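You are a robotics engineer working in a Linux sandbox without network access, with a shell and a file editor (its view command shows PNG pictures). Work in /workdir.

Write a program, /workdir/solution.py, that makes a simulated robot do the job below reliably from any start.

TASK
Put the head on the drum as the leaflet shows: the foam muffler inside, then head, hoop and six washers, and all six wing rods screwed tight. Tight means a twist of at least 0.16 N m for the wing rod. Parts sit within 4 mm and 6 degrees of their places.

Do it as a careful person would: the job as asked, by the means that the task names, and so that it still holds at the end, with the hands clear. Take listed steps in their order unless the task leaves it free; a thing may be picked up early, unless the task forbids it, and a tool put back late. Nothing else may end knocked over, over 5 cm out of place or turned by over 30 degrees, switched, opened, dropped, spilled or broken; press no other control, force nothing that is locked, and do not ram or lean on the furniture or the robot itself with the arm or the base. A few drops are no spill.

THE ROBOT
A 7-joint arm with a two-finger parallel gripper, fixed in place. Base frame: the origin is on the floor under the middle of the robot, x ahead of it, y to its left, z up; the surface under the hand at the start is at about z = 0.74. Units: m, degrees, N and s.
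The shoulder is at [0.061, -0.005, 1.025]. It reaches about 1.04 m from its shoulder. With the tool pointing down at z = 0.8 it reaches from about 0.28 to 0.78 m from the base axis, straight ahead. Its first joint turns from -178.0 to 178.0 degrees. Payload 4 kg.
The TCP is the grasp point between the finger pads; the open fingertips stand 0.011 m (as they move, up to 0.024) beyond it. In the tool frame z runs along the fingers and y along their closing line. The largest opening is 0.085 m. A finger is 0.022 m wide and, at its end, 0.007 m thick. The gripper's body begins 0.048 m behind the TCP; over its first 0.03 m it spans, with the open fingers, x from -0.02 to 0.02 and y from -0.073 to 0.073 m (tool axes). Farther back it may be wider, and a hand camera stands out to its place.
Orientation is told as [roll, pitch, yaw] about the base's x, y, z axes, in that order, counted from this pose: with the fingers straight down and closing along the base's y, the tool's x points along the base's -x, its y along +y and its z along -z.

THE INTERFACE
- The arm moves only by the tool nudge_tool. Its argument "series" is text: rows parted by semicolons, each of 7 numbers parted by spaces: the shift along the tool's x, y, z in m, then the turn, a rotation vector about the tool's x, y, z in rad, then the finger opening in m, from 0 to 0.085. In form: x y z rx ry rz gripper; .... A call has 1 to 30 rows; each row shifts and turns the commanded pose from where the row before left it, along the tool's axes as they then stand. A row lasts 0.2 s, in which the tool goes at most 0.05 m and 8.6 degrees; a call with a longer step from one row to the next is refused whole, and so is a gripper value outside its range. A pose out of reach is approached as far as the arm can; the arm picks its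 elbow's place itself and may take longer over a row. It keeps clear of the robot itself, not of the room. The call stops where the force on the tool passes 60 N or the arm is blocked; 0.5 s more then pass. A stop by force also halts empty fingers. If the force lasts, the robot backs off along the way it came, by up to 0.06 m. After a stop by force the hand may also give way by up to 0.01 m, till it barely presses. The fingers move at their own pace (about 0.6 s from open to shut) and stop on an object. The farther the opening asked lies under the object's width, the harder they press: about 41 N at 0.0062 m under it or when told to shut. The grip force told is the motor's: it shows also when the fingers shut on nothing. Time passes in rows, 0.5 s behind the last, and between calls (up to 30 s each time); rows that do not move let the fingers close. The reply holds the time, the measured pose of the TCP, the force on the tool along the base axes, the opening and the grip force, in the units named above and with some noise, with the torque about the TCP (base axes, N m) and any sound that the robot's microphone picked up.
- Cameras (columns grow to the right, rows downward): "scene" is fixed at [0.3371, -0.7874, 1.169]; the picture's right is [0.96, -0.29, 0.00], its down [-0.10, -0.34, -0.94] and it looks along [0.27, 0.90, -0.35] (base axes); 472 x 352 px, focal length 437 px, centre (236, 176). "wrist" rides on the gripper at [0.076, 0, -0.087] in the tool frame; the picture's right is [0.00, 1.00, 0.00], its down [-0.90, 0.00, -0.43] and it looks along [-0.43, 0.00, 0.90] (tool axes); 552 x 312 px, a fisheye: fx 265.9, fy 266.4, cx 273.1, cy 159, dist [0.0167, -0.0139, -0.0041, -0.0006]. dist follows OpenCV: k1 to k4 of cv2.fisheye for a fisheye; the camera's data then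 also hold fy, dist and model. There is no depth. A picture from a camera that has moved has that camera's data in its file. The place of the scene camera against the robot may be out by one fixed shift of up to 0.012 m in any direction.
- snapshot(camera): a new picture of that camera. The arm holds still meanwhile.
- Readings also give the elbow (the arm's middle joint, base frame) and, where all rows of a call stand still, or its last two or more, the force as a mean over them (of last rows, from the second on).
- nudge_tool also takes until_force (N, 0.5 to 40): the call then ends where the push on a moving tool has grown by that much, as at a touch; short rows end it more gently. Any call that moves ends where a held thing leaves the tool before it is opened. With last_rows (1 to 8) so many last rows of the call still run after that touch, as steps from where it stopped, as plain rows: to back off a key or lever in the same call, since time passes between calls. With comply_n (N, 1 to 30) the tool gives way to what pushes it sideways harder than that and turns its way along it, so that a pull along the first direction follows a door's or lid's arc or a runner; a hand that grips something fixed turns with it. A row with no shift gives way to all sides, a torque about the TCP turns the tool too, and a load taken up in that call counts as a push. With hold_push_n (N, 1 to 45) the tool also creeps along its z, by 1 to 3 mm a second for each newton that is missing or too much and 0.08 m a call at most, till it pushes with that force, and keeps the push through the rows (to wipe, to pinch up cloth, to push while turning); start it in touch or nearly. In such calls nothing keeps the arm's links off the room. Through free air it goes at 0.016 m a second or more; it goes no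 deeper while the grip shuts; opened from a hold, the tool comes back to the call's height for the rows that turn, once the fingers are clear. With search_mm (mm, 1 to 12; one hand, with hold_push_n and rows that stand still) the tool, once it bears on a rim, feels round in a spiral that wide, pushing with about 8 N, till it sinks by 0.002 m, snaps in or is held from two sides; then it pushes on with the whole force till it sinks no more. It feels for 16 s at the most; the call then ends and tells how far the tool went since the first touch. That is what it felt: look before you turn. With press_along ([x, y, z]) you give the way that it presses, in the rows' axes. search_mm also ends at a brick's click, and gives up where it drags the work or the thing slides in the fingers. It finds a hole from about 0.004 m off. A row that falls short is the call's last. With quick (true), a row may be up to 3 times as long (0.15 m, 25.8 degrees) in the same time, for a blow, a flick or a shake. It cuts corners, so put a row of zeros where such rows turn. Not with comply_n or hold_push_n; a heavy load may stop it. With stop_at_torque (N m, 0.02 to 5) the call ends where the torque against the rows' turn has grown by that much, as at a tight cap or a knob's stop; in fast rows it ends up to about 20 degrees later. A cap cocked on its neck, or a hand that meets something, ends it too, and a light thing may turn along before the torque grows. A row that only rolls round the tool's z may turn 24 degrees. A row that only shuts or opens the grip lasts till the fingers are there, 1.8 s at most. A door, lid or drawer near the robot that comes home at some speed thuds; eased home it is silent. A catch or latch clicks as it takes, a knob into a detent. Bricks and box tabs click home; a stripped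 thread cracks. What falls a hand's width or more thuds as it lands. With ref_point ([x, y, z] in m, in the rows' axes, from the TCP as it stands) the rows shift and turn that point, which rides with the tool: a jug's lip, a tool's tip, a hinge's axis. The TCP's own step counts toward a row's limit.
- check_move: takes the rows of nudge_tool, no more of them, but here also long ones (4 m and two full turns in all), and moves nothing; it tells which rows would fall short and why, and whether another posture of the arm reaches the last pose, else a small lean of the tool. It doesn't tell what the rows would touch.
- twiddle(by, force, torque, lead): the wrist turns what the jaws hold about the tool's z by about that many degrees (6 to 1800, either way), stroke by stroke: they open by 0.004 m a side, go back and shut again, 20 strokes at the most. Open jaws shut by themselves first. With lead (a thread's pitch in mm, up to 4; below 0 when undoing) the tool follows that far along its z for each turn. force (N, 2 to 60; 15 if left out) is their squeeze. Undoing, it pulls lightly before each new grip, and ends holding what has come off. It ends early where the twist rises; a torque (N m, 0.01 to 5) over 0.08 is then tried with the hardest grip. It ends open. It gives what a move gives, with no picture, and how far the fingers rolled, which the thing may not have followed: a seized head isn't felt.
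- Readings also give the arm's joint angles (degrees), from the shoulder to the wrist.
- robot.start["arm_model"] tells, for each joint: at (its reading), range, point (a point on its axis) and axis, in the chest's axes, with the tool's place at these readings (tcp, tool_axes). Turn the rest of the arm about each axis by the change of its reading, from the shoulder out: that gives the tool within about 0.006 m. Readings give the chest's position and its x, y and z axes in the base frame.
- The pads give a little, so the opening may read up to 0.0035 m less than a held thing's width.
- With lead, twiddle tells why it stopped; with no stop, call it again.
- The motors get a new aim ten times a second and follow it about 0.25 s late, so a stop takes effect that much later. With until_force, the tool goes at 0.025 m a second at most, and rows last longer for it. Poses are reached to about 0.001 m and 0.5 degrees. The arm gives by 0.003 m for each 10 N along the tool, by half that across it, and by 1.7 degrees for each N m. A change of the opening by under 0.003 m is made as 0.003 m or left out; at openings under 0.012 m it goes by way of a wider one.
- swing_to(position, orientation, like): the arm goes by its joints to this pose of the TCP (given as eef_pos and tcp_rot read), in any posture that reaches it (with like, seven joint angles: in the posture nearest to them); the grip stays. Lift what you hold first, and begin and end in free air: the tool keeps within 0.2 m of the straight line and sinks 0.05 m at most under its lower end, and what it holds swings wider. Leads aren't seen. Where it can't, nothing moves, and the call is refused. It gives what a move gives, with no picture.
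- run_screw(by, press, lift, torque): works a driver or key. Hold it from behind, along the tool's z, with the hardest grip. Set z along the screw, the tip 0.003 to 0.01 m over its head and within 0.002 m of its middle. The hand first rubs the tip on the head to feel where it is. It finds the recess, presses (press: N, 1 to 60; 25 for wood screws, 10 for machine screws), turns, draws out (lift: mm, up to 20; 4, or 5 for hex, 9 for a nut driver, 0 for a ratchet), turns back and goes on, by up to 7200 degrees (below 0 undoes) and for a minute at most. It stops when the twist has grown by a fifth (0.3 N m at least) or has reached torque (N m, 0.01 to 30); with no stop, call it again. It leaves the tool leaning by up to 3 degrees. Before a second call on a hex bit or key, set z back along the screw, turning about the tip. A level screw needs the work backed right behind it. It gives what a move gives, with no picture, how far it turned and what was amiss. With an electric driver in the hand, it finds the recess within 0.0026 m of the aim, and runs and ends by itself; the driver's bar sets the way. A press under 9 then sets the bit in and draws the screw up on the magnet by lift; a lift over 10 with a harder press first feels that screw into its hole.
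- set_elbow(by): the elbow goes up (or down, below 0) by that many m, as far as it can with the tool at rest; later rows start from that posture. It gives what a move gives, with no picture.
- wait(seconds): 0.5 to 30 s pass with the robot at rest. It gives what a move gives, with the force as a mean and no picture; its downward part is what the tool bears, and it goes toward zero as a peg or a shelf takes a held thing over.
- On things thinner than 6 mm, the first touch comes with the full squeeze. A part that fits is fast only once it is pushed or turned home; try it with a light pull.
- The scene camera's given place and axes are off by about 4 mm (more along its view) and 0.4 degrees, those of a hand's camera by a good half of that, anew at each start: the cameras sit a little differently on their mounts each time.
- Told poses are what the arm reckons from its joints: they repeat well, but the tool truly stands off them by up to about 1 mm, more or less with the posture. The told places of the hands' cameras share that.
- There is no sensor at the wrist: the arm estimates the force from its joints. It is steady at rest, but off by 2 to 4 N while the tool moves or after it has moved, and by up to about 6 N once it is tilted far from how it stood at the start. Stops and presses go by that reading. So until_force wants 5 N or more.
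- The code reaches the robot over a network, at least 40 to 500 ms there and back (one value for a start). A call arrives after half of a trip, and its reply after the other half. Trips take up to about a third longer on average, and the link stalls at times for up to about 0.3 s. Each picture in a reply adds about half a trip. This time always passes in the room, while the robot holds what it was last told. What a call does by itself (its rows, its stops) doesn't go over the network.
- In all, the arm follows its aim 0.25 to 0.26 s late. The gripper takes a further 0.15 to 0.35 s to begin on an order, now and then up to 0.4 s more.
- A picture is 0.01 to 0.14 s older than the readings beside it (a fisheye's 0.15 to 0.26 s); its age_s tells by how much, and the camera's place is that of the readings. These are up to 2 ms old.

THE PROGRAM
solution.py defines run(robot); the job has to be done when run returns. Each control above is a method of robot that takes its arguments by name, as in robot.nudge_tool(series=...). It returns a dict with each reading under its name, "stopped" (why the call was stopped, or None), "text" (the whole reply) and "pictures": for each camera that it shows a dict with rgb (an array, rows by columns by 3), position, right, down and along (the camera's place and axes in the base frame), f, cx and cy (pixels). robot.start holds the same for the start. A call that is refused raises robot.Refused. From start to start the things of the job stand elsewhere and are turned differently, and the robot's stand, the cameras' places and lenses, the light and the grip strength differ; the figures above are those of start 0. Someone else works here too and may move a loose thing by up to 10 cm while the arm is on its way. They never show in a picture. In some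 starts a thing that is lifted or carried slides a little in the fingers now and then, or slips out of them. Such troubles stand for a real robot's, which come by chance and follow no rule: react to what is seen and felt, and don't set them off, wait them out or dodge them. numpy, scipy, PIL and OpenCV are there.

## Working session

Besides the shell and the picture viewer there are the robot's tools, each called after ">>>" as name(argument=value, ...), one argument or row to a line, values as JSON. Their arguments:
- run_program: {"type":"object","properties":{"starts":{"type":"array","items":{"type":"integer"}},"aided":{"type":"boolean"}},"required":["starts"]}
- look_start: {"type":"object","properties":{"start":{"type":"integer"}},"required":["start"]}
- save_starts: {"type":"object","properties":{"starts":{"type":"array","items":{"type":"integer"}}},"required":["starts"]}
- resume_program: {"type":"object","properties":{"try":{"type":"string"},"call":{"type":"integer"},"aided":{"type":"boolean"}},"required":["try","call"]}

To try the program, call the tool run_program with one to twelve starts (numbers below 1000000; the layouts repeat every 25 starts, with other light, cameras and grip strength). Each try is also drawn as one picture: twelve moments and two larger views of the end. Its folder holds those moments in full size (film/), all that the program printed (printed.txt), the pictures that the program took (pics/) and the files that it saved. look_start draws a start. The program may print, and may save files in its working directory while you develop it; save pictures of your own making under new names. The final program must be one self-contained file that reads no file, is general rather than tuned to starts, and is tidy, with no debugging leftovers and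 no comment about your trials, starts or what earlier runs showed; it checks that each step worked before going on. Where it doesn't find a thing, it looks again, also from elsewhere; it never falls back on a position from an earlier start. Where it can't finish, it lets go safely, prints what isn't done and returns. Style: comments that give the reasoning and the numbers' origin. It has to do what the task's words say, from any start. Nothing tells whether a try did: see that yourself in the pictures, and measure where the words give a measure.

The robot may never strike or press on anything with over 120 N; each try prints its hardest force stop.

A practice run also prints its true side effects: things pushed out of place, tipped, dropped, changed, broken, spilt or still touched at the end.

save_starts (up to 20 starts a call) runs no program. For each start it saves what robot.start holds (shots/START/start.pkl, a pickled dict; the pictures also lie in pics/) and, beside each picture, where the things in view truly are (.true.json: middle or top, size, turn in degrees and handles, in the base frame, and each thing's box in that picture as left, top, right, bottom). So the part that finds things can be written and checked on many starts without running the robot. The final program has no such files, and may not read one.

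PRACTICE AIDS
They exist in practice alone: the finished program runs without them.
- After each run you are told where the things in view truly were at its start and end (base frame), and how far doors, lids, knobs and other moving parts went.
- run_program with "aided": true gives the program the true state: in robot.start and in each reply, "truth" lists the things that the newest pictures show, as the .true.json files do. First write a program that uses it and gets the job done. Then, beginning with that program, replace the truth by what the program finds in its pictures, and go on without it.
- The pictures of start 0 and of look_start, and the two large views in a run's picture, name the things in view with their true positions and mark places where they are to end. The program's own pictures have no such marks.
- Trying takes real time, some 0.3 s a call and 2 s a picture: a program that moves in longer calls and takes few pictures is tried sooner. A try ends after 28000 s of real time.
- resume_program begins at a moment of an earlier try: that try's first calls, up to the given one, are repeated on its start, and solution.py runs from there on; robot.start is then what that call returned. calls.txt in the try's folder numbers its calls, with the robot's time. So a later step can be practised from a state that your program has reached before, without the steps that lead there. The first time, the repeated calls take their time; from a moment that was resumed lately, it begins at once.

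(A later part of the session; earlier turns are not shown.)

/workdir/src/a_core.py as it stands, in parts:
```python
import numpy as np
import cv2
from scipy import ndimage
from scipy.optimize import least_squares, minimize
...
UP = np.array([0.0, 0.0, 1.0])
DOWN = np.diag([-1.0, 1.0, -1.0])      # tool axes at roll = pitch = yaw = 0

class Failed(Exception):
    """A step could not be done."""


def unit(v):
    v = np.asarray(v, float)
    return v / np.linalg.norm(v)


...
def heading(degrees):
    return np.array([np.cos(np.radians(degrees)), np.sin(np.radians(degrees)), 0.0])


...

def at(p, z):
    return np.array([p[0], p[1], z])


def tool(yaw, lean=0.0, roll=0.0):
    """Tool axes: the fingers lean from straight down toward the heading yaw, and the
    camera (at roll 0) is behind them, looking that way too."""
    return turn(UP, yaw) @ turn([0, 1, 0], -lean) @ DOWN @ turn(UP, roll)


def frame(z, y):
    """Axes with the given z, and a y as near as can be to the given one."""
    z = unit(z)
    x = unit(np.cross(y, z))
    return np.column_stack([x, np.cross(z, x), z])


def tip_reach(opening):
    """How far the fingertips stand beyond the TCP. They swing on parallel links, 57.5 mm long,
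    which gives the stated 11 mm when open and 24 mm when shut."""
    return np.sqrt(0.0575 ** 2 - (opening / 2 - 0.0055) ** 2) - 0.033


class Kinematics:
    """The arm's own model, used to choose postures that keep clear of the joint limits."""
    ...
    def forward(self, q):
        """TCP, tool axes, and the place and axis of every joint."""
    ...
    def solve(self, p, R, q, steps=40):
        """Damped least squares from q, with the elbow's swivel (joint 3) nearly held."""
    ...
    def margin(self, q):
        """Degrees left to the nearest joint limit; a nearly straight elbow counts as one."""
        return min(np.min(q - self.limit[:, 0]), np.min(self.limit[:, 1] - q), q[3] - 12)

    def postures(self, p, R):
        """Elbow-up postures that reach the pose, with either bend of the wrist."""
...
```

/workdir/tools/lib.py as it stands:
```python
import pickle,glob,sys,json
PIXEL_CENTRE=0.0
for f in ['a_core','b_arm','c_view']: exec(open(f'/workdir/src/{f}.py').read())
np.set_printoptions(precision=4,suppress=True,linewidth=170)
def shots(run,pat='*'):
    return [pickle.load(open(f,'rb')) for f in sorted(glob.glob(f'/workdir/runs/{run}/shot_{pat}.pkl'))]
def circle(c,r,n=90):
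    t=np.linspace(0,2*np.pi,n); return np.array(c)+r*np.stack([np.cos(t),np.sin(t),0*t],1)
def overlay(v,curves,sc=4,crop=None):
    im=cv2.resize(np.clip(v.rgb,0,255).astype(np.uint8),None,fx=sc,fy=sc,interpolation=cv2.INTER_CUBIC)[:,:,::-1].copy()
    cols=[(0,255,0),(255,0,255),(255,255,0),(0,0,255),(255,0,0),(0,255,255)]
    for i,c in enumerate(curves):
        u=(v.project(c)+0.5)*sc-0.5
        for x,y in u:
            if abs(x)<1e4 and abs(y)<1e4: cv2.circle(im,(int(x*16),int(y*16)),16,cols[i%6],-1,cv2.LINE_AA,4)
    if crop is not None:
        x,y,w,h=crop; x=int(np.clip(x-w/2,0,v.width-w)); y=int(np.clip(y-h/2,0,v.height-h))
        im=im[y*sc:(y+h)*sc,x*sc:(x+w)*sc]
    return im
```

View /workdir/view/a.png

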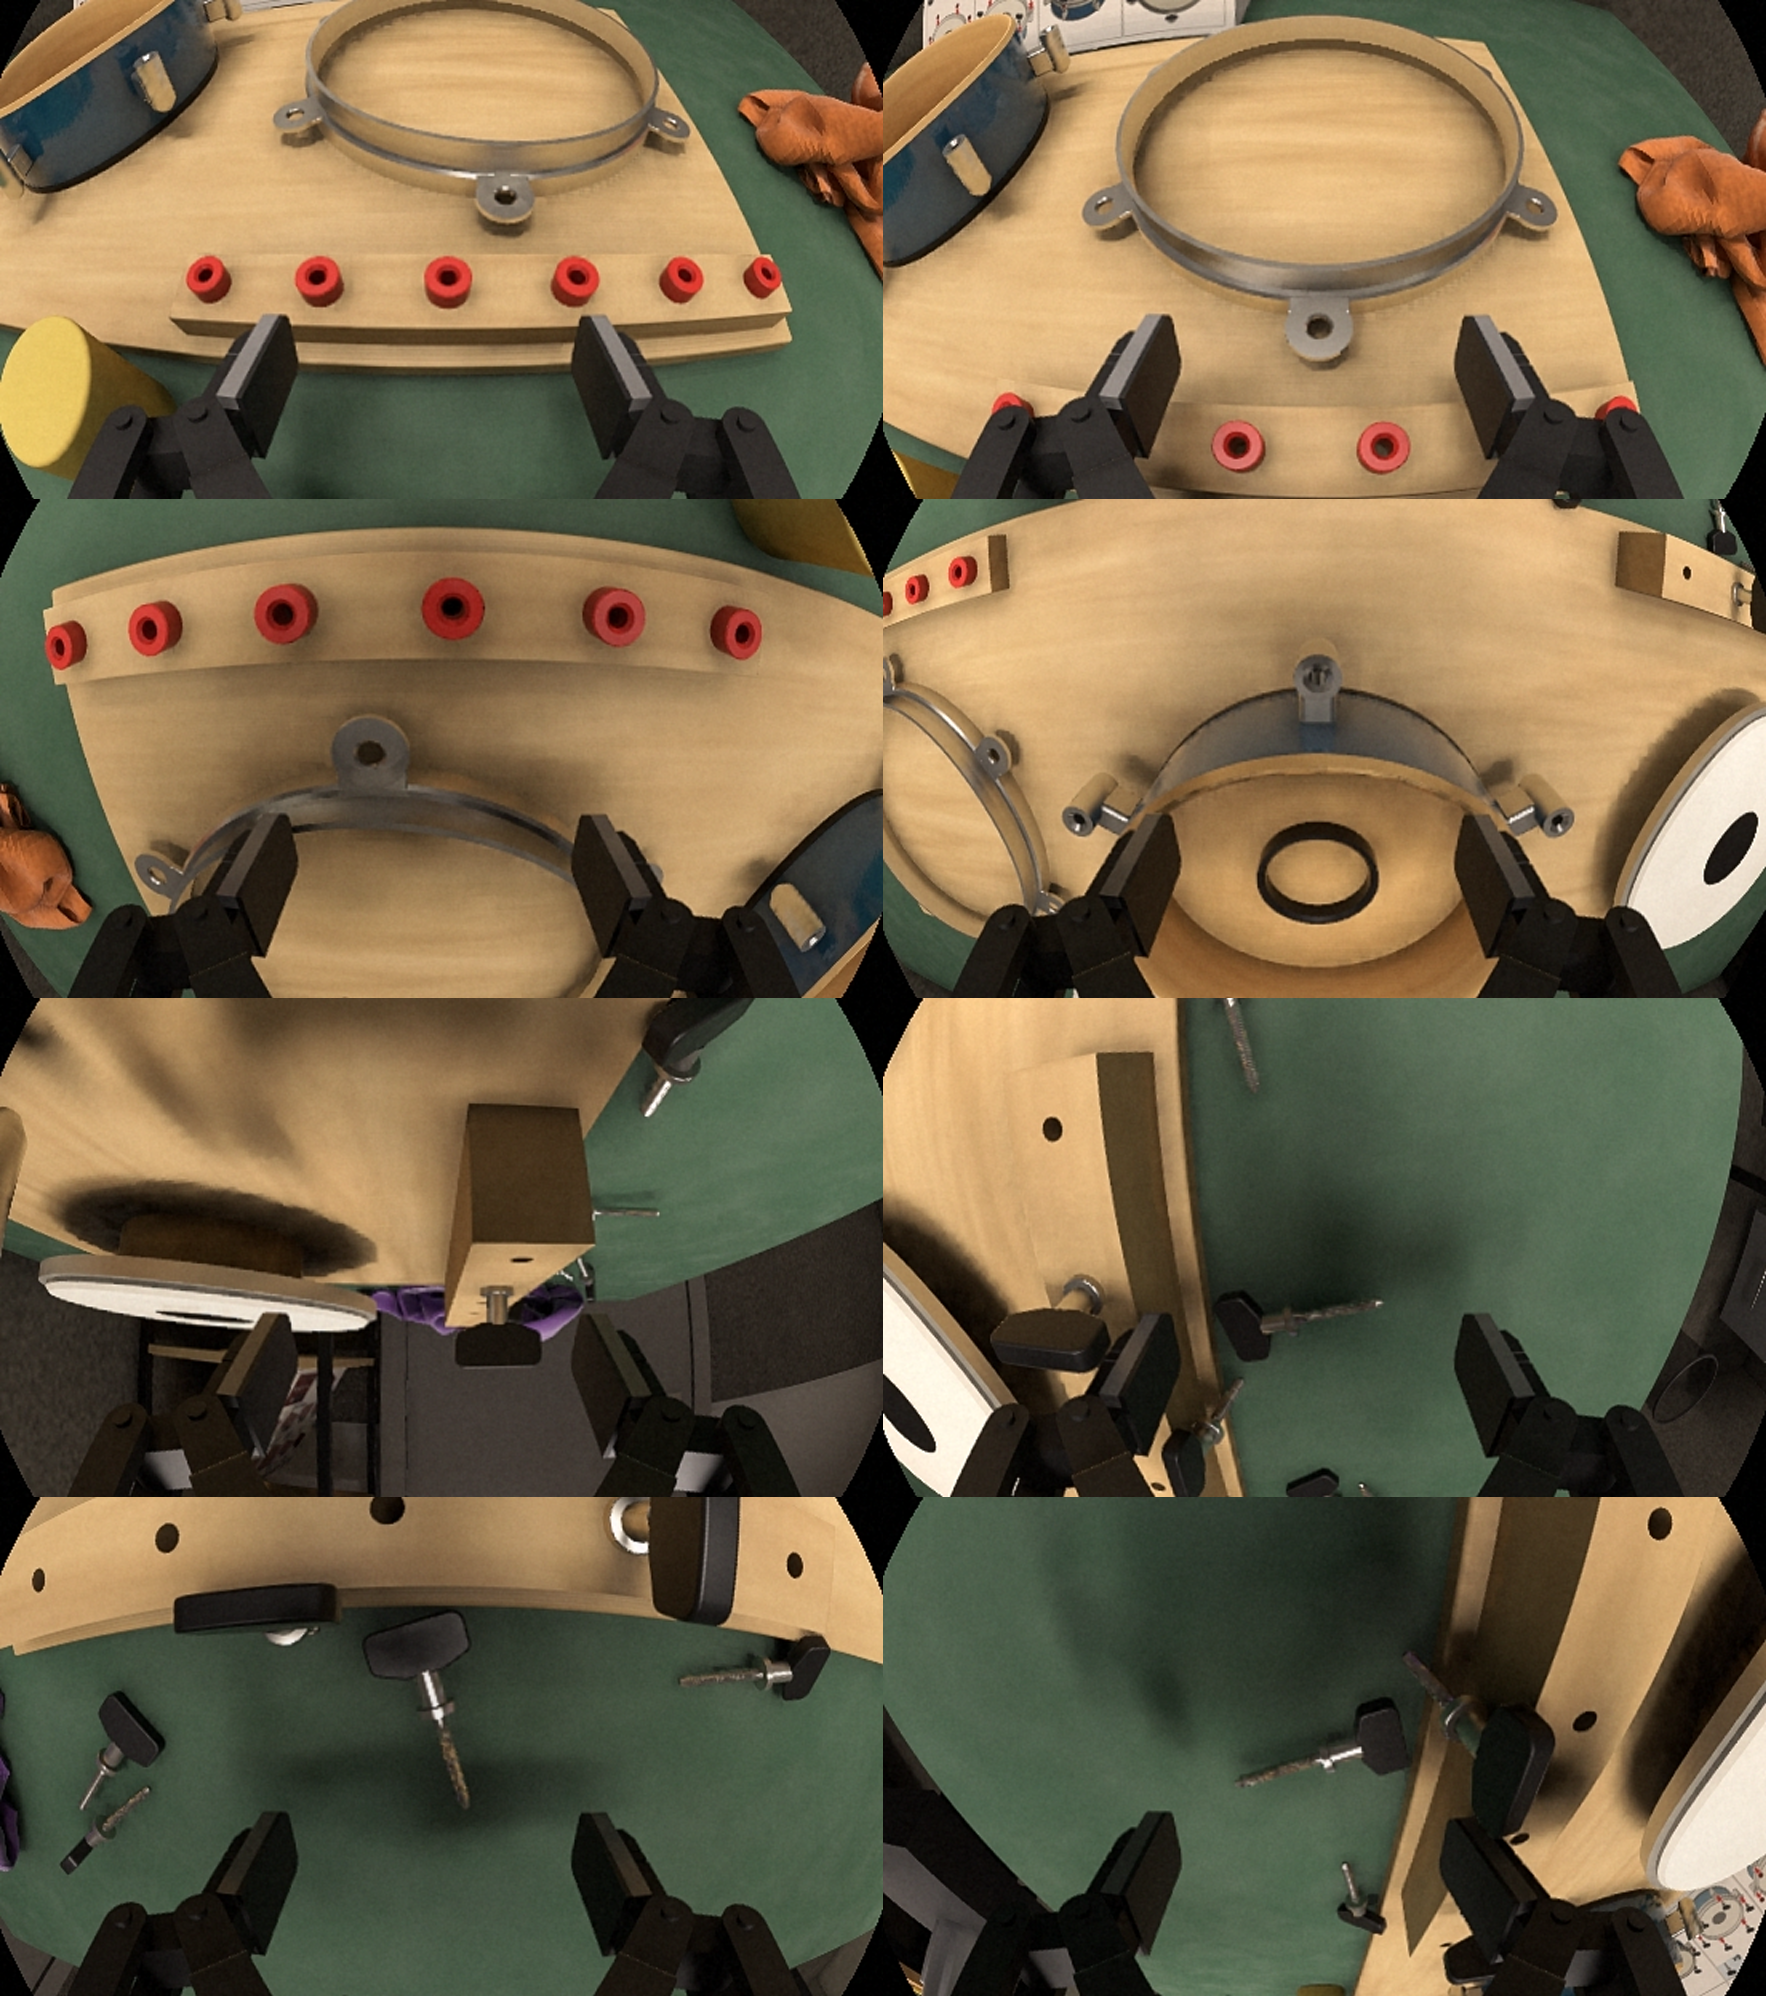

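```bash
cd /workdir; cat > src/b_solid.py <<'E'


# ---------------------------------------------------------------------------- solids

class Box:
    def __init__(self, centre, axes, half):
        self.centre, self.axes, self.half = np.array(centre), axes, np.array(half)
        self.reach = np.linalg.norm(half)

    def distance(self, points):
        d = np.abs((points - self.centre) @ self.axes) - self.half
        return np.linalg.norm(np.maximum(d, 0), axis=-1) + np.minimum(d.max(-1), 0)


class Cylinder:
    """From one end's middle to the other's; with a bore it is a tube."""

    def __init__(self, a, b, radius, bore=None):
        self.centre, self.axis = (a + b) / 2, unit(b - a)
        self.half, self.radius, self.bore = np.linalg.norm(b - a) / 2, radius, bore
        self.reach = np.hypot(self.half, radius)

    def distance(self, points):
        v = points - self.centre
        h = v @ self.axis
        r = np.sqrt(np.maximum((v * v).sum(-1) - h * h, 0))
        across = r - self.radius if self.bore is None else np.maximum(r - self.radius, self.bore - r)
        along = np.abs(h) - self.half
        return np.hypot(np.maximum(across, 0), np.maximum(along, 0)) + np.minimum(np.maximum(across, along), 0)


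def post(p, low, high, radius, bore=None):
    return Cylinder(at(p, low), at(p, high), radius, bore)


@lru_cache(None)
def hand_shape(opening):
    """The hand as balls (x, y, z, radius) in the tool frame. The fingertips are bare points of
    their surface; the rest, measured off pictures of the hand, is a little too big."""
    tip, h = tip_reach(opening), opening / 2
    balls = []
    for back, thick in ((0, .007), (.004, .007), (.008, .007), (.013, .008), (.019, .009), (.026, .012),
                        (.0375, .020)):
        balls += [(x, side * y, tip - back, 0) for x in np.linspace(-.011, .011, 6)
                  for y in (h, h + thick) for side in (-1, 1)]
    for back, wide in ((.047, .031), (.059, .041), (.072, .052), (.087, .063), (.104, .063)):
        outer = min(h + wide, .075)
        balls += [(x, y, tip - back, .009) for x in (-.012, .012)
                  for y in np.linspace(.009 - outer, outer - .009, 7) if back > .06 or abs(y) > h + .008]
    balls += [(0, 0, z, .05) for z in np.arange(-.115, -.33, -.03)]
    balls += [(.078, y, -.095, .022) for y in (-.008, .008)] + [(.055, 0, -.115, .022)]
    balls += [(.055, y, -.175, .032) for y in (-.02, .02)]
    return np.array(balls)


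def clearance(p, R, balls, solids):
    """The least gap between the balls, riding with a tool at this pose, and the table or the solids."""
    points = p + balls[:, :3] @ R.T
    gap = np.min(points[:, 2] - balls[:, 3]) - TABLE
    return min(gap, gap_to(points, balls[:, 3], solids))


def gap_to(points, radii, solids):
    return min([np.min(solid.distance(points) - radii) for solid in solids], default=1.0)
E
cat > src/c_arm.py <<'E'


# ---------------------------------------------------------------------------- the arm

class Arm:
    """Moves the tool to poses given in the base frame."""

    def __init__(self, robot):
        self.robot = robot
        self.kin = Kinematics(robot.start)
        self.read(robot.start)
        self.grip = min(self.opening, 0.085)
        self.load = np.zeros((0, 4))        # what the hand holds, as balls in the tool frame
        self.rebase()

    def read(self, reply):
        self.reply = reply
        self.p = np.array(reply["eef_pos"], float)
        self.R = Rotation.from_euler("xyz", reply["tcp_rot"], degrees=True).as_matrix() @ DOWN
        self.q = np.array(reply["joint angles"], float)
        self.force = np.array(reply["wrist_force"], float)
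        self.opening = reply["opening"]
        self.stopped = reply["stopped"]
        return reply

    def rebase(self):
        """Rows count from the commanded pose, which is not told: take the measured one for it."""
        self.aim_p, self.aim_R = self.p, self.R

    def send(self, rows, **options):
        for i in range(0, len(rows), 30):
            series = "; ".join(" ".join("%.6f" % x for x in row) for row in rows[i:i + 30])
            self.read(self.robot.nudge_tool(series=series, **options))
            if self.stopped:
                break

    def rows(self, poses, step=0.045, twist=8.0):
        """Straight legs through the poses, cut into rows of at most this step (m) and twist (degrees)."""
        rows, p0, R0 = [], self.aim_p, self.aim_R
        for p, R in poses:
            shift, spin = p - p0, Rotation.from_matrix(R0.T @ R).as_rotvec()
            n = int(np.ceil(max(np.linalg.norm(shift) / step, np.degrees(np.linalg.norm(spin)) / twist, 1)))
            for i in range(n):
                axes = R0 @ Rotation.from_rotvec(spin * i / n).as_matrix()
                rows.append([*(axes.T @ shift / n), *(spin / n), self.grip])
            p0, R0 = p, R
        return rows

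    def follow(self, poses, step=0.045, twist=8.0, **options):
        """Goes through the poses; True if nothing stopped it."""
        self.send(self.rows(poses, step, twist), **options)
        self.aim_p, self.aim_R = poses[-1]
        if self.stopped or "hold_push_n" in options:
            self.rebase()
        return not self.stopped

    def move(self, p, R=None, **options):
        return self.follow([(np.array(p, float), self.aim_R if R is None else R)], **options)

    def shift(self, by, **options):
        return self.move(self.aim_p + by, **options)

    def rest(self, seconds=0.5):
        self.read(self.robot.wait(seconds=seconds))

    def set_grip(self, opening):
        self.grip = float(np.clip(opening, 0, 0.085))
        self.send([[0, 0, 0, 0, 0, 0, self.grip]])
        return self.opening

    def arrived(self):
        return np.linalg.norm(self.p - self.aim_p) < 0.004 and turn_between(self.R, self.aim_R) < 2.5

    def swing(self, p, R, q):
        rpy = Rotation.from_matrix(R @ DOWN.T).as_euler("xyz", degrees=True)
        self.read(self.robot.swing_to(position=[float(x) for x in p], orientation=[float(x) for x in rpy],
                                      like=[float(x) for x in q]))
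        self.aim_p, self.aim_R = np.array(p, float), R

    def strain(self, q):
        """How much a posture is to be avoided: far from here, near a limit, or with the elbow swung out."""
        return (0.2 * np.abs(q - self.q).max() + 3 * max(25 - self.kin.margin(q), 0) + 0.8 * abs(q[2])
                + 0.3 * max(abs(q[4]) - 100, 0))

    def posture(self, p, R):
        """The best posture for a pose, or None if it is out of comfortable reach."""
        options = [q for q in self.kin.postures(p, R) if self.kin.margin(q) > 6]
        return min(options, key=self.strain, default=None)

    def raised(self, p, R, q, height):
        """The pose lifted to that height, and drawn in toward the shoulder if reach calls for it."""
        inward = unit(at(self.kin.points[1] - p, 0))
        for draw in np.arange(0, 0.2, 0.02):
            there = at(p, max(height, p[2])) + inward * draw
            posture = self.kin.solve(there, R, q)
            if posture is not None and self.kin.margin(posture) > min(3, self.kin.margin(q) - 1):
                return there, posture
        return p, q

    def sweep(self, first, last):
        """The poses that the tool takes when all joints go evenly from one posture to another."""
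        poses = [self.kin.forward(first + (last - first) * t)[:2] for t in np.linspace(0, 1, 61)]
        pace = np.cumsum([0] + [max(np.linalg.norm(p - o) / 0.042, turn_between(R, O) / 7.6)
                                for (o, O), (p, R) in zip(poses, poses[1:])])
        marks = np.interp(np.linspace(0, pace[-1], int(pace[-1]) + 2), pace, np.linspace(0, 1, 61))
        return [self.kin.forward(first + (last - first) * t)[:2] for t in marks]

    def travel(self, p, R, solids):
        """Up, across at the lowest height that is clear of the solids, and down to the pose."""
        p = np.array(p, float)
        goal = self.posture(p, R)
        if goal is None:
            raise Failed("a place is out of reach")
        balls = np.vstack([hand_shape(round(max(self.grip, self.opening), 3)), self.load])
        lowest = max(p[2], self.aim_p[2])
        for height in [lowest] + [h for h in (0.87, 0.90, 0.93, 0.97, 1.01) if h > lowest + 0.01]:
            (up, first), (over, last) = self.raised(self.aim_p, self.aim_R, self.q, height), \
                self.raised(p, R, goal, height)
            across = self.sweep(first, last)
            if all(clearance(*pose, balls, solids) > 0.015 for pose in across[::2]):
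                break
        # Rows leave the elbow to the arm, so a big change of posture needs the slower swing.
        if abs(last[2] - first[2]) < 40 and abs(last[4] - first[4]) < 150:
            self.follow([(up, self.aim_R)] + across[1:-1] + [(over, R)])
            self.report_trouble()
            LOG("travel h %.2f n %d plan %s got %s" % (height, len(across), last.round(), self.q.round()))
        if not self.arrived() or np.linalg.norm(self.p - over) > 0.004 or self.kin.solve(p, R, self.q) is None \
                or self.kin.margin(self.kin.solve(p, R, self.q)) < 3:
            self.rebase()
            self.move(self.raised(self.p, self.R, self.q, 1.0)[0])
            high, last = self.raised(p, R, goal, 1.0)
            self.swing(high, R, last)
            LOG("SWING plan %s got %s" % (last.round(), self.q.round()))
        if np.linalg.norm(self.aim_p - p) > 1e-4:
            self.move(p, R)
            self.report_trouble()

    def report_trouble(self):
        if self.stopped:
            raise Failed("the move was stopped: " + self.stopped)
E
git mv 2>/dev/null; rm src/b_arm.py; mv src/c_view.py src/d_view.py
python3 - <<'E'
s=open('/workdir/src/a_core.py').read()
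s=s.replace("import numpy as np\nimport cv2\n","from functools import lru_cache\n\nimport cv2\nimport numpy as np\n")
s=s.replace("\n\n\nclass Failed","\nTABLE = 0.74\nPIXEL_CENTRE = 0.0\n\n\nclass Failed")
s=s.replace("def at(p, z):","""def turn_between(A, B):
    return float(np.degrees(np.arccos(np.clip((np.trace(A.T @ B) - 1) / 2, -1, 1))))


def at(p, z):""")
open('/workdir/src/a_core.py','w').write(s)
s=open('/workdir/tools/lib.py').read()
s=s.replace("for f in ['a_core','b_arm','c_view']: exec(open(f'/workdir/src/{f}.py').read())","LOG=print\nfor f in sorted(glob.glob('/workdir/src/*.py')): exec(compile(open(f).read(),f,'exec'))")
open('/workdir/tools/lib.py','w').write(s)
E
cat > exp/dev.py <<'E'

import pickle
np.set_printoptions(precision=4, suppress=True, linewidth=160)
LOG=print
def st(a,tag=''):
    print(tag,'p',a.p,'err',((a.p-a.aim_p)*1000).round(1),'rot %.2f'%turn_between(a.R,a.aim_R),'F',a.force,'T',a.reply.get('ft_torque'),'op',a.opening,a.reply['grasp_force'],'q',a.q.round(),'t',a.reply['clock'], ('STOP '+a.stopped[:90]) if a.stopped else '', a.reply.get('sound',''))
NS=[0]
def snap(a,name='w',cam='wrist',show=()):
    rep=a.robot.snapshot(camera=cam); pic=rep['pictures'][cam]; NS[0]+=1
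    pickle.dump(dict(pic=pic,p=a.p,R=a.R,q=a.q,truth=rep.get('truth'),opening=a.opening),open('shot_%03d_%s.pkl'%(NS[0],name),'wb'))
    cv2.imwrite('shot_%03d_%s.png'%(NS[0],name),pic['rgb'][:,:,::-1])
    for t in rep.get('truth',[]):
        if any(n in t['name'] for n in show): print('   T',t['name'],t['centre'],t.get('yaw'),t.get('tilt'),t.get('foot_top_z'))
    return rep
def variant(tag):
    import os
    for k in range(100):
        try:
            os.close(os.open('/workdir/runs/var_%s_%d'%(tag,k),os.O_CREAT|os.O_EXCL)); return k
        except FileExistsError: pass
def head_pose(c,z,az,phi,roll,t=0.004,w=0.018):
    R=tool(az,90-phi,roll); A=at(c,z)-0.107*heading(az)
    n=np.sin(np.radians(phi))*heading(az)+np.cos(np.radians(phi))*UP
    return A+n*w/2+R[:,2]*(t-tip_reach(w)),R
D0=np.array([0.743,0.065,0]); E0=np.array([0.73,0.36,0]); H0=np.array([0.733,-0.23,0])
def solids0(D=D0):
    I=np.eye(3)
    return [Box([.708,.065,.747],I,[.165,.435,.007]),Box([.566,.3525,.773],I,[.015,.1375,.019]),Box([.566,.3525,.807],I,[.016,.1375,.015]),Box([.566,-.2275,.766],I,[.015,.1275,.013]),
            post(D,.754,.89,.135),post(E0,.754,.80,.107),post(H0,.754,.784,.133),Box([1.0,.065,.87],I,[.07,.2,.13])]
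E
cat > tools/mk.sh <<'E'
#!/bin/bash
cd /workdir; cat src/[a-d]_*.py exp/dev.py exp/$1.py > solution.py; python3 -m py_compile solution.py
E
chmod +x tools/mk.sh
cat > exp/e8.py <<'E'
def run(robot):
    a=Arm(robot); S=solids0(); D=D0
    k=variant('e8'); tilt,az2,over=[(7,30,0.003),(10,30,0.003),(5,30,0.003),(7,-30,0.005)][k%4]; print('VAR',tilt,az2,over)
    print(robot.check_move(series="0 0 0.1 0 0 0 0.08; 0 0 0 0 0 -2 0.08")['text'])
    # muffler
    M=np.array([0.507,-0.07,0.783]); R=tool(0,20,180)
    a.travel(M+UP*0.07,R,S); a.move(M); a.set_grip(0.044); st(a,'muffler')
    a.shift(UP*0.115); a.move(at(D,a.aim_p[2])); a.move(at(D,0.766+0.043+0.01)); a.shift(-UP*0.012,step=0.004,until_force=5); st(a)
    a.set_grip(0.075); a.shift(UP*0.1); snap(a,show=['muff'])
    # head
    a.grip=0.036; az=58; t=0.010
    p,R=head_pose(E0,0.787,az,22,90,t,0.018)
    a.travel(p-R[:,2]*(0.012+t),R,S); a.move(p,step=0.01); st(a)
    a.set_grip(0); st(a,'shut')
    a.shift(UP*0.13,step=0.015); a.move(a.aim_p,tool(az,90,90),twist=4); st(a,'level'); 
    rep=snap(a,show=['head']); h=[t for t in rep['truth'] if 'head' in t['name']][0]
    rel=a.R.T@(np.array(h['centre'])-a.p); print('rel',rel)
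    R=tool(az2,90-tilt,90)
    c=at(D,0.8235)+heading(az2)*over+UP*0.107*np.sin(np.radians(tilt))
    p=c-R@rel
    a.move(at(p,a.aim_p[2]),R,step=0.03,twist=5); st(a,'over'); snap(a,show=['head'])
    a.move(p+UP*0.012,step=0.02); st(a,'near'); snap(a,show=['head'])
    a.move(p,step=0.004); st(a,'down'); snap(a,show=['head','shell'])
    a.shift(-heading(az2)*over,step=0.002); st(a,'back'); snap(a,show=['head','shell'])
    a.set_grip(0.026); st(a,'open'); snap(a,show=['head'])
    a.shift(-R[:,2]*0.03,step=0.004); st(a,'out'); snap(a,show=['head','shell']); snap(a,cam='scene')
    a.shift(-R[:,2]*0.02+UP*0.05)
    a.travel([0.62,0.065,0.95],tool(180),S); snap(a,show=['head','shell'])
E
tools/mk.sh e8
```

```text
(no output)
```

>>> run_program(
  starts=[0,25,50,75],
  aided=true,
)

```text
start 0: the program ran to its end; ended at 51 s after 36 calls; force stops 0; side effects: none; picture: runs/012_start0/film.png
truly, at the start (base frame, m): drum head middle [0.73, 0.36, 0.794], turned -90.0 degrees; foam muffler middle [0.507, -0.07, 0.77], turned 41.0 degrees; sleeve washer middle [0.566, -0.115, 0.773], turned -90.0 degrees; drum hoop middle [0.733, -0.23, 0.769], turned -90.0 degrees; sleeve washer middle [0.566, -0.16, 0.773], turned -90.0 degrees; sleeve washer middle [0.566, -0.25, 0.773], turned -90.0 degrees; sleeve washer middle [0.566, -0.205, 0.773], turned -90.0 degrees; sleeve washer middle [0.566, -0.295, 0.773], turned -90.0 degrees; sleeve washer middle [0.566, -0.34, 0.773], turned -90.0 degrees; wing rod middle [0.507, 0.319, 0.747], turned -74.0 degrees; wing rod middle [0.488, 0.46, 0.747], turned 39.0 degrees; wing rod middle [0.46, 0.469, 0.75], turned 120.0 degrees; wing rod middle [0.527, 0.202, 0.748], turned 19.0 degrees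; wing rod middle [0.543, 0.356, 0.772], turned -91.0 degrees; wing rod middle [0.566, 0.282, 0.79], turned 0.0 degrees; drum shell middle [0.743, 0.065, 0.791], turned -90.0 degrees
truly, at the end (base frame, m): drum head middle [0.743, 0.064, 0.824], turned -117.0 degrees; sleeve washer middle [0.566, -0.115, 0.773], turned -90.0 degrees; drum hoop middle [0.733, -0.23, 0.769], turned -90.0 degrees; sleeve washer middle [0.566, -0.16, 0.773], turned -90.0 degrees; sleeve washer middle [0.566, -0.25, 0.773], turned -90.0 degrees; sleeve washer middle [0.566, -0.205, 0.773], turned -90.0 degrees; sleeve washer middle [0.566, -0.295, 0.773], turned -90.0 degrees; sleeve washer middle [0.566, -0.34, 0.773], turned -90.0 degrees; wing rod middle [0.507, 0.319, 0.747], turned -74.0 degrees; wing rod middle [0.488, 0.46, 0.747], turned 39.0 degrees; wing rod middle [0.46, 0.469, 0.75], turned 120.0 degrees; wing rod middle [0.527, 0.202, 0.748], turned 19.0 degrees; wing rod middle [0.543, 0.356, 0.772], turned -91.0 degrees; wing rod middle [0.566, 0.282, 0.79], turned 0.0 degrees; drum shell middle [0.743, 0.065, 0.791], turned -90.0 degrees; drum work board middle [0.708, 0.065, 0.769], turned -90.0 degrees
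75. -8. 34. -1.] t 16.3  
   T foam muffler [0.744, 0.065, 0.796] 43.0 0 [0.766, 0.827]
travel h 0.97 n 21 plan [ -0.  40.  -0. 106.  76. -54.  54.] got [-15.  43. -23. 106.  80. -41.  58.]
 p [0.6679 0.2614 0.8001] err [-0.1  0.6 -0.6] rot 0.33 F [-3.4 -0.8  1.8] T [-0.28, -0.38, -0.29] op 0.0359 0.1 q [-11.  65. -19. 102.  66. -46.  83.] t 26.9  
shut p [0.6678 0.261  0.8012] err [-0.2  0.2  0.5] rot 0.51 F [-3.2 -0.3  3.2] T [-0.03, -0.37, -0.31] op 0.0177 40.8 q [-11.  65. -19. 102.  66. -47.  84.] t 28.1  
level p [0.6688 0.2614 0.9307] err [ 0.8  0.6 -0. ] rot 0.17 F [-3.5 -2.1  1.1] T [-0.22, -0.01, -0.25] op 0.0131 40.8 q [-18.  64. -26. 104.  67. -63.  88.] t 32.4  
   T drum head [0.732, 0.361, 0.927] -90.0 2 [0.915, 0.938]
rel [-0.0006 -0.0035  0.118 ]
over p [0.6444 0.0085 0.9313] err [0.6 0.1 0.6] rot 0.25 F [-3.5 -1.9  0.4] T [-0.17, 0.36, -0.17] op 0.0131 41.2 q [-38.  56. -18. 124.  57. -72.  97.] t 35.1  
   T drum head [0.746, 0.068, 0.917] -117.0 7 [0.893, 0.942]
near p [0.6437 0.0087 0.8585] err [-0.1  0.3 -0.1] rot 0.32 F [-2.9 -1.3  1.6] T [-0.34, 0.08, 0.0] op 0.0131 40.6 q [-37.  68. -16. 120.  58. -76. 103.] t 36.6  
   T drum head [0.746, 0.068, 0.844] -117.0 7 [0.82, 0.869]
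down p [0.6446 0.0089 0.8484] err [0.8 0.5 1.8] rot 0.36 F [-4.4 -1.8  4.6] T [-0.2, 0.03, -0.2] op 0.0131 40.9 q [-37.  69. -16. 119.  58. -76. 104.] t 38.2  
   T drum head [0.746, 0.068, 0.835] -117.0 7 [0.811, 0.859]
   T drum shell [0.743, 0.065, 0.791] -90.0 0 [0.754, 0.829]
back p [0.6421 0.0074 0.8467] err [0.9 0.5 0.1] rot 0.68 F [-2.6 -0.7  2.8] T [-0.06, -0.18, -0.12] op 0.0131 40.8 q [-37.  70. -15. 119.  59. -77. 104.] t 39.4  
   T drum head [0.744, 0.067, 0.834] -117.0 6 [0.811, 0.857]
   T drum shell [0.743, 0.065, 0.791] -90.0 0 [0.754, 0.829]
open p [0.642  0.0073 0.8469] err [0.8 0.4 0.3] rot 0.20 F [-2.9 -2.1  4. ] T [-0.16, 0.22, -0.12] op 0.0264 0.2 q [-37.  70. -15. 120.  58. -77. 105.] t 40.8  
   T drum head [0.742, 0.065, 0.833] -118.0 5 [0.812, 0.854]
out p [ 0.6157 -0.0076  0.8494] err [0.4 0.4 0.2] rot 0.24 F [-3.3 -1.8  0.9] T [0.0, 0.12, -0.13] op 0.0264 0.1 q [-40.  69. -14. 123.  61. -79. 106.] t 43.2  
   T drum head [0.743, 0.064, 0.824] -117.0 0 [0.817, 0.83]
   T drum shell [0.743, 0.065, 0.791] -90.0 0 [0.754, 0.829]
travel h 1.01 n 21 plan [ 6. 37.  0. 61. -0. 82. -6.] got [ 8. 37.  3. 61. -2. 82. -6.]
   T drum head [0.743, 0.064, 0.824] -117.0 0 [0.817, 0.83]
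   T drum shell [0.743, 0.065, 0.791] -90.0 0 [0.754, 0.829]

start 25: the program ran to its end; ended at 52 s after 36 calls; force stops 0; side effects: none; picture: runs/012_start25/film.png
truly, at the start (base frame, m): drum head middle [0.73, 0.36, 0.794], turned -90.0 degrees; foam muffler middle [0.507, -0.07, 0.77], turned 41.0 degrees; sleeve washer middle [0.566, -0.115, 0.773], turned -90.0 degrees; drum hoop middle [0.733, -0.23, 0.769], turned -90.0 degrees; sleeve washer middle [0.566, -0.16, 0.773], turned -90.0 degrees; sleeve washer middle [0.566, -0.25, 0.773], turned -90.0 degrees; sleeve washer middle [0.566, -0.205, 0.773], turned -90.0 degrees; sleeve washer middle [0.566, -0.295, 0.773], turned -90.0 degrees; sleeve washer middle [0.566, -0.34, 0.773], turned -90.0 degrees; wing rod middle [0.506, 0.319, 0.747], turned -73.0 degrees; wing rod middle [0.488, 0.46, 0.747], turned 39.0 degrees; wing rod middle [0.46, 0.469, 0.75], turned 120.0 degrees; wing rod middle [0.527, 0.203, 0.748], turned 19.0 degrees; wing rod middle [0.543, 0.356, 0.772], turned -91.0 degrees; wing rod middle [0.566, 0.282, 0.79], turned 0.0 degrees; drum shell middle [0.743, 0.065, 0.791], turned -90.0 degrees
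truly, at the end (base frame, m): drum head middle [0.743, 0.065, 0.824], turned -118.0 degrees; sleeve washer middle [0.566, -0.115, 0.773], turned -90.0 degrees; drum hoop middle [0.733, -0.23, 0.769], turned -90.0 degrees; sleeve washer middle [0.566, -0.16, 0.773], turned -90.0 degrees; sleeve washer middle [0.566, -0.25, 0.773], turned -90.0 degrees; sleeve washer middle [0.566, -0.205, 0.773], turned -90.0 degrees; sleeve washer middle [0.566, -0.295, 0.773], turned -90.0 degrees; sleeve washer middle [0.566, -0.34, 0.773], turned -90.0 degrees; wing rod middle [0.506, 0.319, 0.747], turned -73.0 degrees; wing rod middle [0.488, 0.46, 0.747], turned 39.0 degrees; wing rod middle [0.46, 0.469, 0.75], turned 120.0 degrees; wing rod middle [0.527, 0.203, 0.748], turned 19.0 degrees; wing rod middle [0.543, 0.356, 0.772], turned -91.0 degrees; wing rod middle [0.566, 0.282, 0.79], turned 0.0 degrees; drum shell middle [0.743, 0.065, 0.791], turned -90.0 degrees; drum work board middle [0.708, 0.065, 0.769], turned -90.0 degrees
e commanded pos 
   T foam muffler [0.743, 0.066, 0.796] 44.0 0 [0.766, 0.827]
travel h 0.97 n 21 plan [ -0.  40.  -0. 106.  76. -54.  54.] got [-10.  41. -15. 106.  78. -45.  57.]
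 p [0.6681 0.2613 0.8005] err [ 0.1  0.5 -0.2] rot 0.20 F [-1.8 -0.4 -2.4] T [0.31, -0.38, -0.08] op 0.0357 0.0 q [ -7.  64. -13. 102.  65. -50.  81.] t 26.4  
shut p [0.6679 0.2611 0.8011] err [-0.1  0.3  0.4] rot 0.20 F [-1.6  0.1 -1.5] T [0.47, -0.36, -0.23] op 0.0175 31.9 q [ -7.  64. -13. 102.  65. -51.  81.] t 27.7  
level p [0.6679 0.2611 0.9307] err [-0.1  0.3 -0. ] rot 0.22 F [-0.2  0.4 -2.6] T [0.16, -0.08, 0.09] op 0.0136 32.0 q [-14.  63. -20. 105.  65. -68.  86.] t 31.9  
   T drum head [0.732, 0.363, 0.931] -90.0 0 [0.924, 0.938]
rel [-0.0002 -0.0001  0.1204]
over p [0.6417 0.0061 0.9307] err [-0.4 -0.8 -0. ] rot 0.30 F [-1.1  1.4 -1.8] T [0.22, 0.16, -0.04] op 0.0136 32.0 q [-34.  53. -12. 125.  56. -73.  93.] t 34.5  
   T drum head [0.745, 0.066, 0.915] -118.0 7 [0.89, 0.941]
near p [0.6423 0.0071 0.8624] err [ 0.2  0.2 -0.9] rot 0.22 F [-0.1  0.6 -2.1] T [0.26, -0.13, 0.45] op 0.0136 31.5 q [-33.  64. -10. 121.  56. -78. 100.] t 36.0  
   T drum head [0.746, 0.067, 0.848] -118.0 7 [0.823, 0.873]
down p [0.6423 0.0073 0.8507] err [ 0.2  0.4 -0.6] rot 0.14 F [-0.7  0.8 -1.6] T [-0.03, 0.07, 0.21] op 0.0136 31.6 q [-33.  66. -10. 121.  56. -79. 101.] t 37.6  
   T drum head [0.746, 0.067, 0.836] -118.0 7 [0.811, 0.861]
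   T drum shell [0.743, 0.065, 0.791] -90.0 0 [0.754, 0.829]
back p [0.6395 0.006  0.8509] err [ 0.   0.6 -0.4] rot 0.22 F [-0.7  1.3 -2.5] T [0.22, -0.13, 0.04] op 0.0136 31.2 q [-33.  66. -10. 121.  57. -79. 101.] t 38.8  
   T drum head [0.743, 0.065, 0.836] -118.0 7 [0.811, 0.861]
   T drum shell [0.743, 0.065, 0.791] -90.0 0 [0.754, 0.829]
open p [0.6396 0.0062 0.8507] err [ 0.1  0.8 -0.6] rot 0.22 F [-0.2  1.4 -2.3] T [0.3, -0.35, 0.13] op 0.0255 0.1 q [-33.  66. -10. 121.  57. -79. 101.] t 40.1  
   T drum head [0.743, 0.065, 0.833] -118.0 5 [0.812, 0.853]
out p [ 0.6133 -0.0098  0.8547] err [-0.4 -0.3 -0.3] rot 0.22 F [ 0.8  0.4 -2.9] T [0.48, -0.31, 0.11] op 0.0255 0.1 q [-36.  66.  -8. 124.  60. -81. 102.] t 42.5  
   T drum head [0.743, 0.065, 0.824] -118.0 0 [0.817, 0.83]
   T drum shell [0.743, 0.065, 0.791] -90.0 0 [0.754, 0.829]
travel h 1.01 n 21 plan [ 6. 37.  0. 61. -0. 82. -6.] got [ 8. 37.  2. 61. -1. 82. -6.]
   T drum head [0.743, 0.065, 0.824] -118.0 0 [0.817, 0.83]
   T drum shell [0.743, 0.065, 0.791] -90.0 0 [0.754, 0.829]

start 50: the program ran to its end; ended at 52 s after 37 calls; force stops 0; side effects: none; picture: runs/012_start50/film.png
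truly, at the start (base frame, m): drum head middle [0.73, 0.36, 0.794], turned -90.0 degrees; foam muffler middle [0.507, -0.07, 0.77], turned 41.0 degrees; sleeve washer middle [0.566, -0.115, 0.773], turned -90.0 degrees; drum hoop middle [0.733, -0.23, 0.769], turned -90.0 degrees; sleeve washer middle [0.566, -0.16, 0.773], turned -90.0 degrees; sleeve washer middle [0.566, -0.25, 0.773], turned -90.0 degrees; sleeve washer middle [0.566, -0.205, 0.773], turned -90.0 degrees; sleeve washer middle [0.566, -0.295, 0.773], turned -90.0 degrees; sleeve washer middle [0.566, -0.34, 0.773], turned -90.0 degrees; wing rod middle [0.507, 0.319, 0.747], turned -74.0 degrees; wing rod middle [0.488, 0.46, 0.747], turned 39.0 degrees; wing rod middle [0.46, 0.469, 0.75], turned 120.0 degrees; wing rod middle [0.527, 0.202, 0.748], turned 19.0 degrees; wing rod middle [0.543, 0.356, 0.772], turned -91.0 degrees; wing rod middle [0.566, 0.282, 0.79], turned 0.0 degrees; drum work board middle [0.708, 0.065, 0.769], turned -90.0 degrees
truly, at the end (base frame, m): drum head middle [0.743, 0.065, 0.824], turned -118.0 degrees; sleeve washer middle [0.566, -0.115, 0.773], turned -90.0 degrees; drum hoop middle [0.733, -0.23, 0.769], turned -90.0 degrees; sleeve washer middle [0.566, -0.16, 0.773], turned -90.0 degrees; sleeve washer middle [0.566, -0.25, 0.773], turned -90.0 degrees; sleeve washer middle [0.566, -0.205, 0.773], turned -90.0 degrees; sleeve washer middle [0.566, -0.295, 0.773], turned -90.0 degrees; sleeve washer middle [0.566, -0.34, 0.773], turned -90.0 degrees; wing rod middle [0.507, 0.319, 0.747], turned -74.0 degrees; wing rod middle [0.488, 0.46, 0.747], turned 39.0 degrees; wing rod middle [0.46, 0.469, 0.75], turned 120.0 degrees; wing rod middle [0.527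, 0.202, 0.748], turned 19.0 degrees; wing rod middle [0.543, 0.356, 0.772], turned -91.0 degrees; wing rod middle [0.566, 0.282, 0.79], turned 0.0 degrees; drum shell middle [0.743, 0.065, 0.791], turned -90.0 degrees; drum work board middle [0.708, 0.065, 0.769], turned -90.0 degrees
1.  7. 76. -5. 33. -2.] t 19.1  
   T foam muffler [0.744, 0.065, 0.796] 42.0 0 [0.766, 0.827]
travel h 0.97 n 21 plan [ -0.  40.  -0. 106.  76. -54.  54.] got [-12.  42. -17. 106.  79. -44.  57.]
 p [0.6682 0.2608 0.8015] err [ 0.2 -0.   0.8] rot 0.14 F [ 1.1  1.1 -0.9] T [-0.09, -0.04, 0.14] op 0.0364 0.0 q [ -8.  64. -15. 102.  66. -49.  82.] t 29.4  
shut p [0.6682 0.2606 0.8018] err [ 0.2 -0.2  1.1] rot 0.33 F [ 1.5  1.4 -0.4] T [0.13, -0.15, 0.11] op 0.0172 28.9 q [ -8.  64. -15. 102.  66. -50.  82.] t 30.6  
level p [0.6681 0.2607 0.9311] err [ 0.1 -0.1  0.4] rot 0.24 F [ 3.6  1.7 -0.3] T [-0.28, 0.15, 0.4] op 0.0136 28.7 q [-15.  63. -22. 105.  66. -66.  86.] t 34.7  
   T drum head [0.732, 0.363, 0.929] -90.0 1 [0.919, 0.938]
rel [-0.0002 -0.0017  0.1206]
over p [0.6433 0.0073 0.9316] err [ 0.4 -0.1  0.9] rot 0.35 F [ 1.6  1.3 -1.1] T [-0.16, 0.25, 0.13] op 0.0136 28.7 q [-34.  51. -13. 125.  56. -68.  91.] t 37.4  
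   T drum head [0.746, 0.066, 0.909] -118.0 11 [0.873, 0.944]
near p [0.6432 0.0078 0.877 ] err [0.3 0.4 0.3] rot 0.24 F [-0.7  0.2 -0.2] T [-0.09, 0.11, 0.19] op 0.0136 29.0 q [-33.  60. -12. 123.  55. -73.  97.] t 38.8  
   T drum head [0.746, 0.067, 0.854] -118.0 11 [0.819, 0.889]
down p [0.643  0.0079 0.8655] err [0.1 0.5 0.8] rot 0.24 F [-0.8  0.6  0.4] T [-0.07, 0.24, 0.16] op 0.0136 28.3 q [-33.  61. -11. 122.  55. -73.  98.] t 40.3  
   T drum head [0.746, 0.067, 0.842] -118.0 11 [0.807, 0.878]
   T drum shell [0.743, 0.065, 0.791] -90.0 0 [0.754, 0.829]
back p [0.6413 0.0065 0.8657] err [1.  0.6 1. ] rot 0.32 F [3.4 2.  0.1] T [-0.15, 0.41, 0.14] op 0.0136 29.1 q [-33.  61. -11. 122.  55. -74.  98.] t 41.4  
   T drum head [0.744, 0.065, 0.843] -118.0 11 [0.808, 0.878]
   T drum shell [0.743, 0.065, 0.791] -90.0 0 [0.754, 0.829]
open p [0.6405 0.0057 0.8656] err [ 0.2 -0.2  0.9] rot 0.14 F [0.2 1.3 1.8] T [-0.1, 0.39, -0.01] op 0.0256 0.1 q [-34.  61. -11. 122.  56. -74.  98.] t 42.6  
   T drum head [0.744, 0.065, 0.84] -118.0 9 [0.809, 0.87]
out p [ 0.6151 -0.0091  0.8709] err [ 0.4 -0.2  1. ] rot 0.14 F [0.9 2.1 1.4] T [-0.13, 0.41, 0.05] op 0.0256 0.1 q [-37.  61. -10. 126.  59. -76.  99.] t 44.9  
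   T drum head [0.743, 0.065, 0.824] -118.0 0 [0.817, 0.83]
   T drum shell [0.743, 0.065, 0.791] -90.0 0 [0.754, 0.829]
travel h 1.01 n 20 plan [ 6. 37.  0. 61. -0. 82. -6.] got [ 7. 36. -0. 61.  0. 82. -7.]
   T drum head [0.743, 0.065, 0.824] -118.0 0 [0.817, 0.83]
   T drum shell [0.743, 0.065, 0.791] -90.0 0 [0.754, 0.829]

start 75: the program ran to its end; ended at 55 s after 36 calls; force stops 0; side effects: none; picture: runs/012_start75/film.png
truly, at the start (base frame, m): drum head middle [0.73, 0.36, 0.794], turned -90.0 degrees; foam muffler middle [0.507, -0.07, 0.77], turned 41.0 degrees; sleeve washer middle [0.566, -0.115, 0.773], turned -90.0 degrees; drum hoop middle [0.733, -0.23, 0.769], turned -90.0 degrees; sleeve washer middle [0.566, -0.16, 0.773], turned -90.0 degrees; sleeve washer middle [0.566, -0.25, 0.773], turned -90.0 degrees; sleeve washer middle [0.566, -0.205, 0.773], turned -90.0 degrees; sleeve washer middle [0.566, -0.295, 0.773], turned -90.0 degrees; sleeve washer middle [0.566, -0.34, 0.773], turned -90.0 degrees; wing rod middle [0.507, 0.319, 0.747], turned -74.0 degrees; wing rod middle [0.488, 0.46, 0.747], turned 39.0 degrees; wing rod middle [0.46, 0.469, 0.75], turned 120.0 degrees; wing rod middle [0.527, 0.202, 0.748], turned 19.0 degrees; wing rod middle [0.543, 0.356, 0.772], turned -91.0 degrees; wing rod middle [0.566, 0.282, 0.79], turned 0.0 degrees
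truly, at the end (base frame, m): drum head middle [0.744, 0.065, 0.824], turned -177.0 degrees; foam muffler middle [0.507, -0.07, 0.77], turned 50.0 degrees; sleeve washer middle [0.566, -0.115, 0.773], turned -90.0 degrees; drum hoop middle [0.733, -0.23, 0.769], turned -90.0 degrees; sleeve washer middle [0.566, -0.16, 0.773], turned -90.0 degrees; sleeve washer middle [0.566, -0.25, 0.773], turned -90.0 degrees; sleeve washer middle [0.566, -0.205, 0.773], turned -90.0 degrees; sleeve washer middle [0.566, -0.295, 0.773], turned -90.0 degrees; sleeve washer middle [0.566, -0.34, 0.773], turned -90.0 degrees; wing rod middle [0.507, 0.319, 0.747], turned -74.0 degrees; wing rod middle [0.488, 0.46, 0.747], turned 39.0 degrees; wing rod middle [0.46, 0.469, 0.75], turned 120.0 degrees; wing rod middle [0.527, 0.202, 0.748], turned 19.0 degrees; wing rod middle [0.543, 0.356, 0.772], turned -91.0 degrees; wing rod middle [0.566, 0.282, 0.79], turned 0.0 degrees; drum shell middle [0.743, 0.065, 0.791], turned -90.0 degrees
3.   1.  65.] t 10.0  
 p [0.743  0.0644 0.8069] err [ 0.  -0.6 -0.1] rot 0.20 F [ 0.  -0.3 -1.9] T [-0.04, 0.08, 0.15] op 0.044 0.1 q [ 20.  53.  26.  76. -32.  37.  16.] t 16.1  
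   T foam muffler [0.507, -0.07, 0.77] 50.0 0 [0.74, 0.801]
travel h 0.97 n 22 plan [ -0.  40.  -0. 106.  76. -54.  54.] got [-31.  52. -50. 105.  85. -21.  64.]
 p [0.6689 0.2613 0.8011] err [0.9 0.5 0.4] rot 0.10 F [ 1.   0.5 -4. ] T [0.32, 0.22, 0.03] op 0.0359 0.2 q [-21.  70. -36. 101.  67. -33.  93.] t 27.4  
shut p [0.6691 0.2613 0.8022] err [1.1 0.5 1.5] rot 0.60 F [ 1.6  2.1 -1.9] T [0.52, 0.11, -0.2] op 0.0173 42.0 q [-21.  71. -36. 101.  67. -33.  93.] t 28.7  
level p [0.6687 0.2603 0.9307] err [ 0.7 -0.5 -0. ] rot 0.10 F [ 2.7  1.4 -5.3] T [0.26, 0.5, 0.08] op 0.0132 41.3 q [-28.  72. -44. 104.  72. -48.  95.] t 32.9  
   T drum head [0.731, 0.361, 0.926] -90.0 2 [0.915, 0.937]
rel [ 0.0005 -0.0045  0.1184]
over p [0.646  0.1206 0.9315] err [0.3 0.1 0.8] rot 0.30 F [ 0.3  1.5 -6.7] T [-0.62, 0.14, -0.03] op 0.0132 41.6 q [  10.   67.  -47.  110.  -54. -114.  122.] t 37.4  
   T drum head [0.749, 0.063, 0.913] -178.0 9 [0.884, 0.942]
near p [0.6464 0.1213 0.8674] err [ 0.7  0.8 -0. ] rot 0.24 F [-0.7  0.5 -6.4] T [-0.58, 0.09, 0.24] op 0.0132 42.1 q [  20.   69.  -30.  108.  -59. -104.  109.] t 39.1  
   T drum head [0.749, 0.062, 0.85] -178.0 9 [0.821, 0.878]
down p [0.6466 0.1209 0.8559] err [0.9 0.4 0.5] rot 0.22 F [-0.4  0.5 -7.9] T [-0.7, -0.15, 0.19] op 0.0132 41.8 q [ 24.  68. -23. 107. -62. -99. 105.] t 40.7  
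   T drum head [0.75, 0.063, 0.839] -178.0 9 [0.811, 0.867]
back p [0.6424 0.1233 0.8559] err [1.  0.3 0.5] rot 0.17 F [-0.1  0.2 -7.4] T [-0.47, -0.13, 0.11] op 0.0132 41.8 q [  25.   68.  -23.  107.  -62. -100.  105.] t 42.2  
   T drum head [0.746, 0.065, 0.839] -178.0 9 [0.811, 0.867]
open p [0.6421 0.1231 0.8559] err [0.7 0.1 0.5] rot 0.24 F [ 0.5  0.8 -7. ] T [-0.59, -0.15, 0.02] op 0.0265 0.1 q [  25.   68.  -23.  108.  -62. -100.  105.] t 43.6  
   T drum head [0.745, 0.065, 0.835] -178.0 7 [0.811, 0.86]
out p [0.6159 0.1382 0.8595] err [0.3 0.3 0.4] rot 0.22 F [ 0.2  0.7 -6. ] T [-0.43, 0.02, 0.06] op 0.0265 0.1 q [  30.   67.  -22.  109.  -67. -100.  102.] t 46.1  
   T drum head [0.744, 0.065, 0.824] -177.0 0 [0.817, 0.83]
travel h 0.97 n 22 plan [ 6. 38.  0. 66.  0. 76. -6.] got [ -21.   53.  -68.   65. -132.  -88.  144.]
   T drum head [0.744, 0.065, 0.824] -177.0 0 [0.817, 0.83]
   T drum shell [0.743, 0.065, 0.791] -90.0 0 [0.754, 0.829]
```

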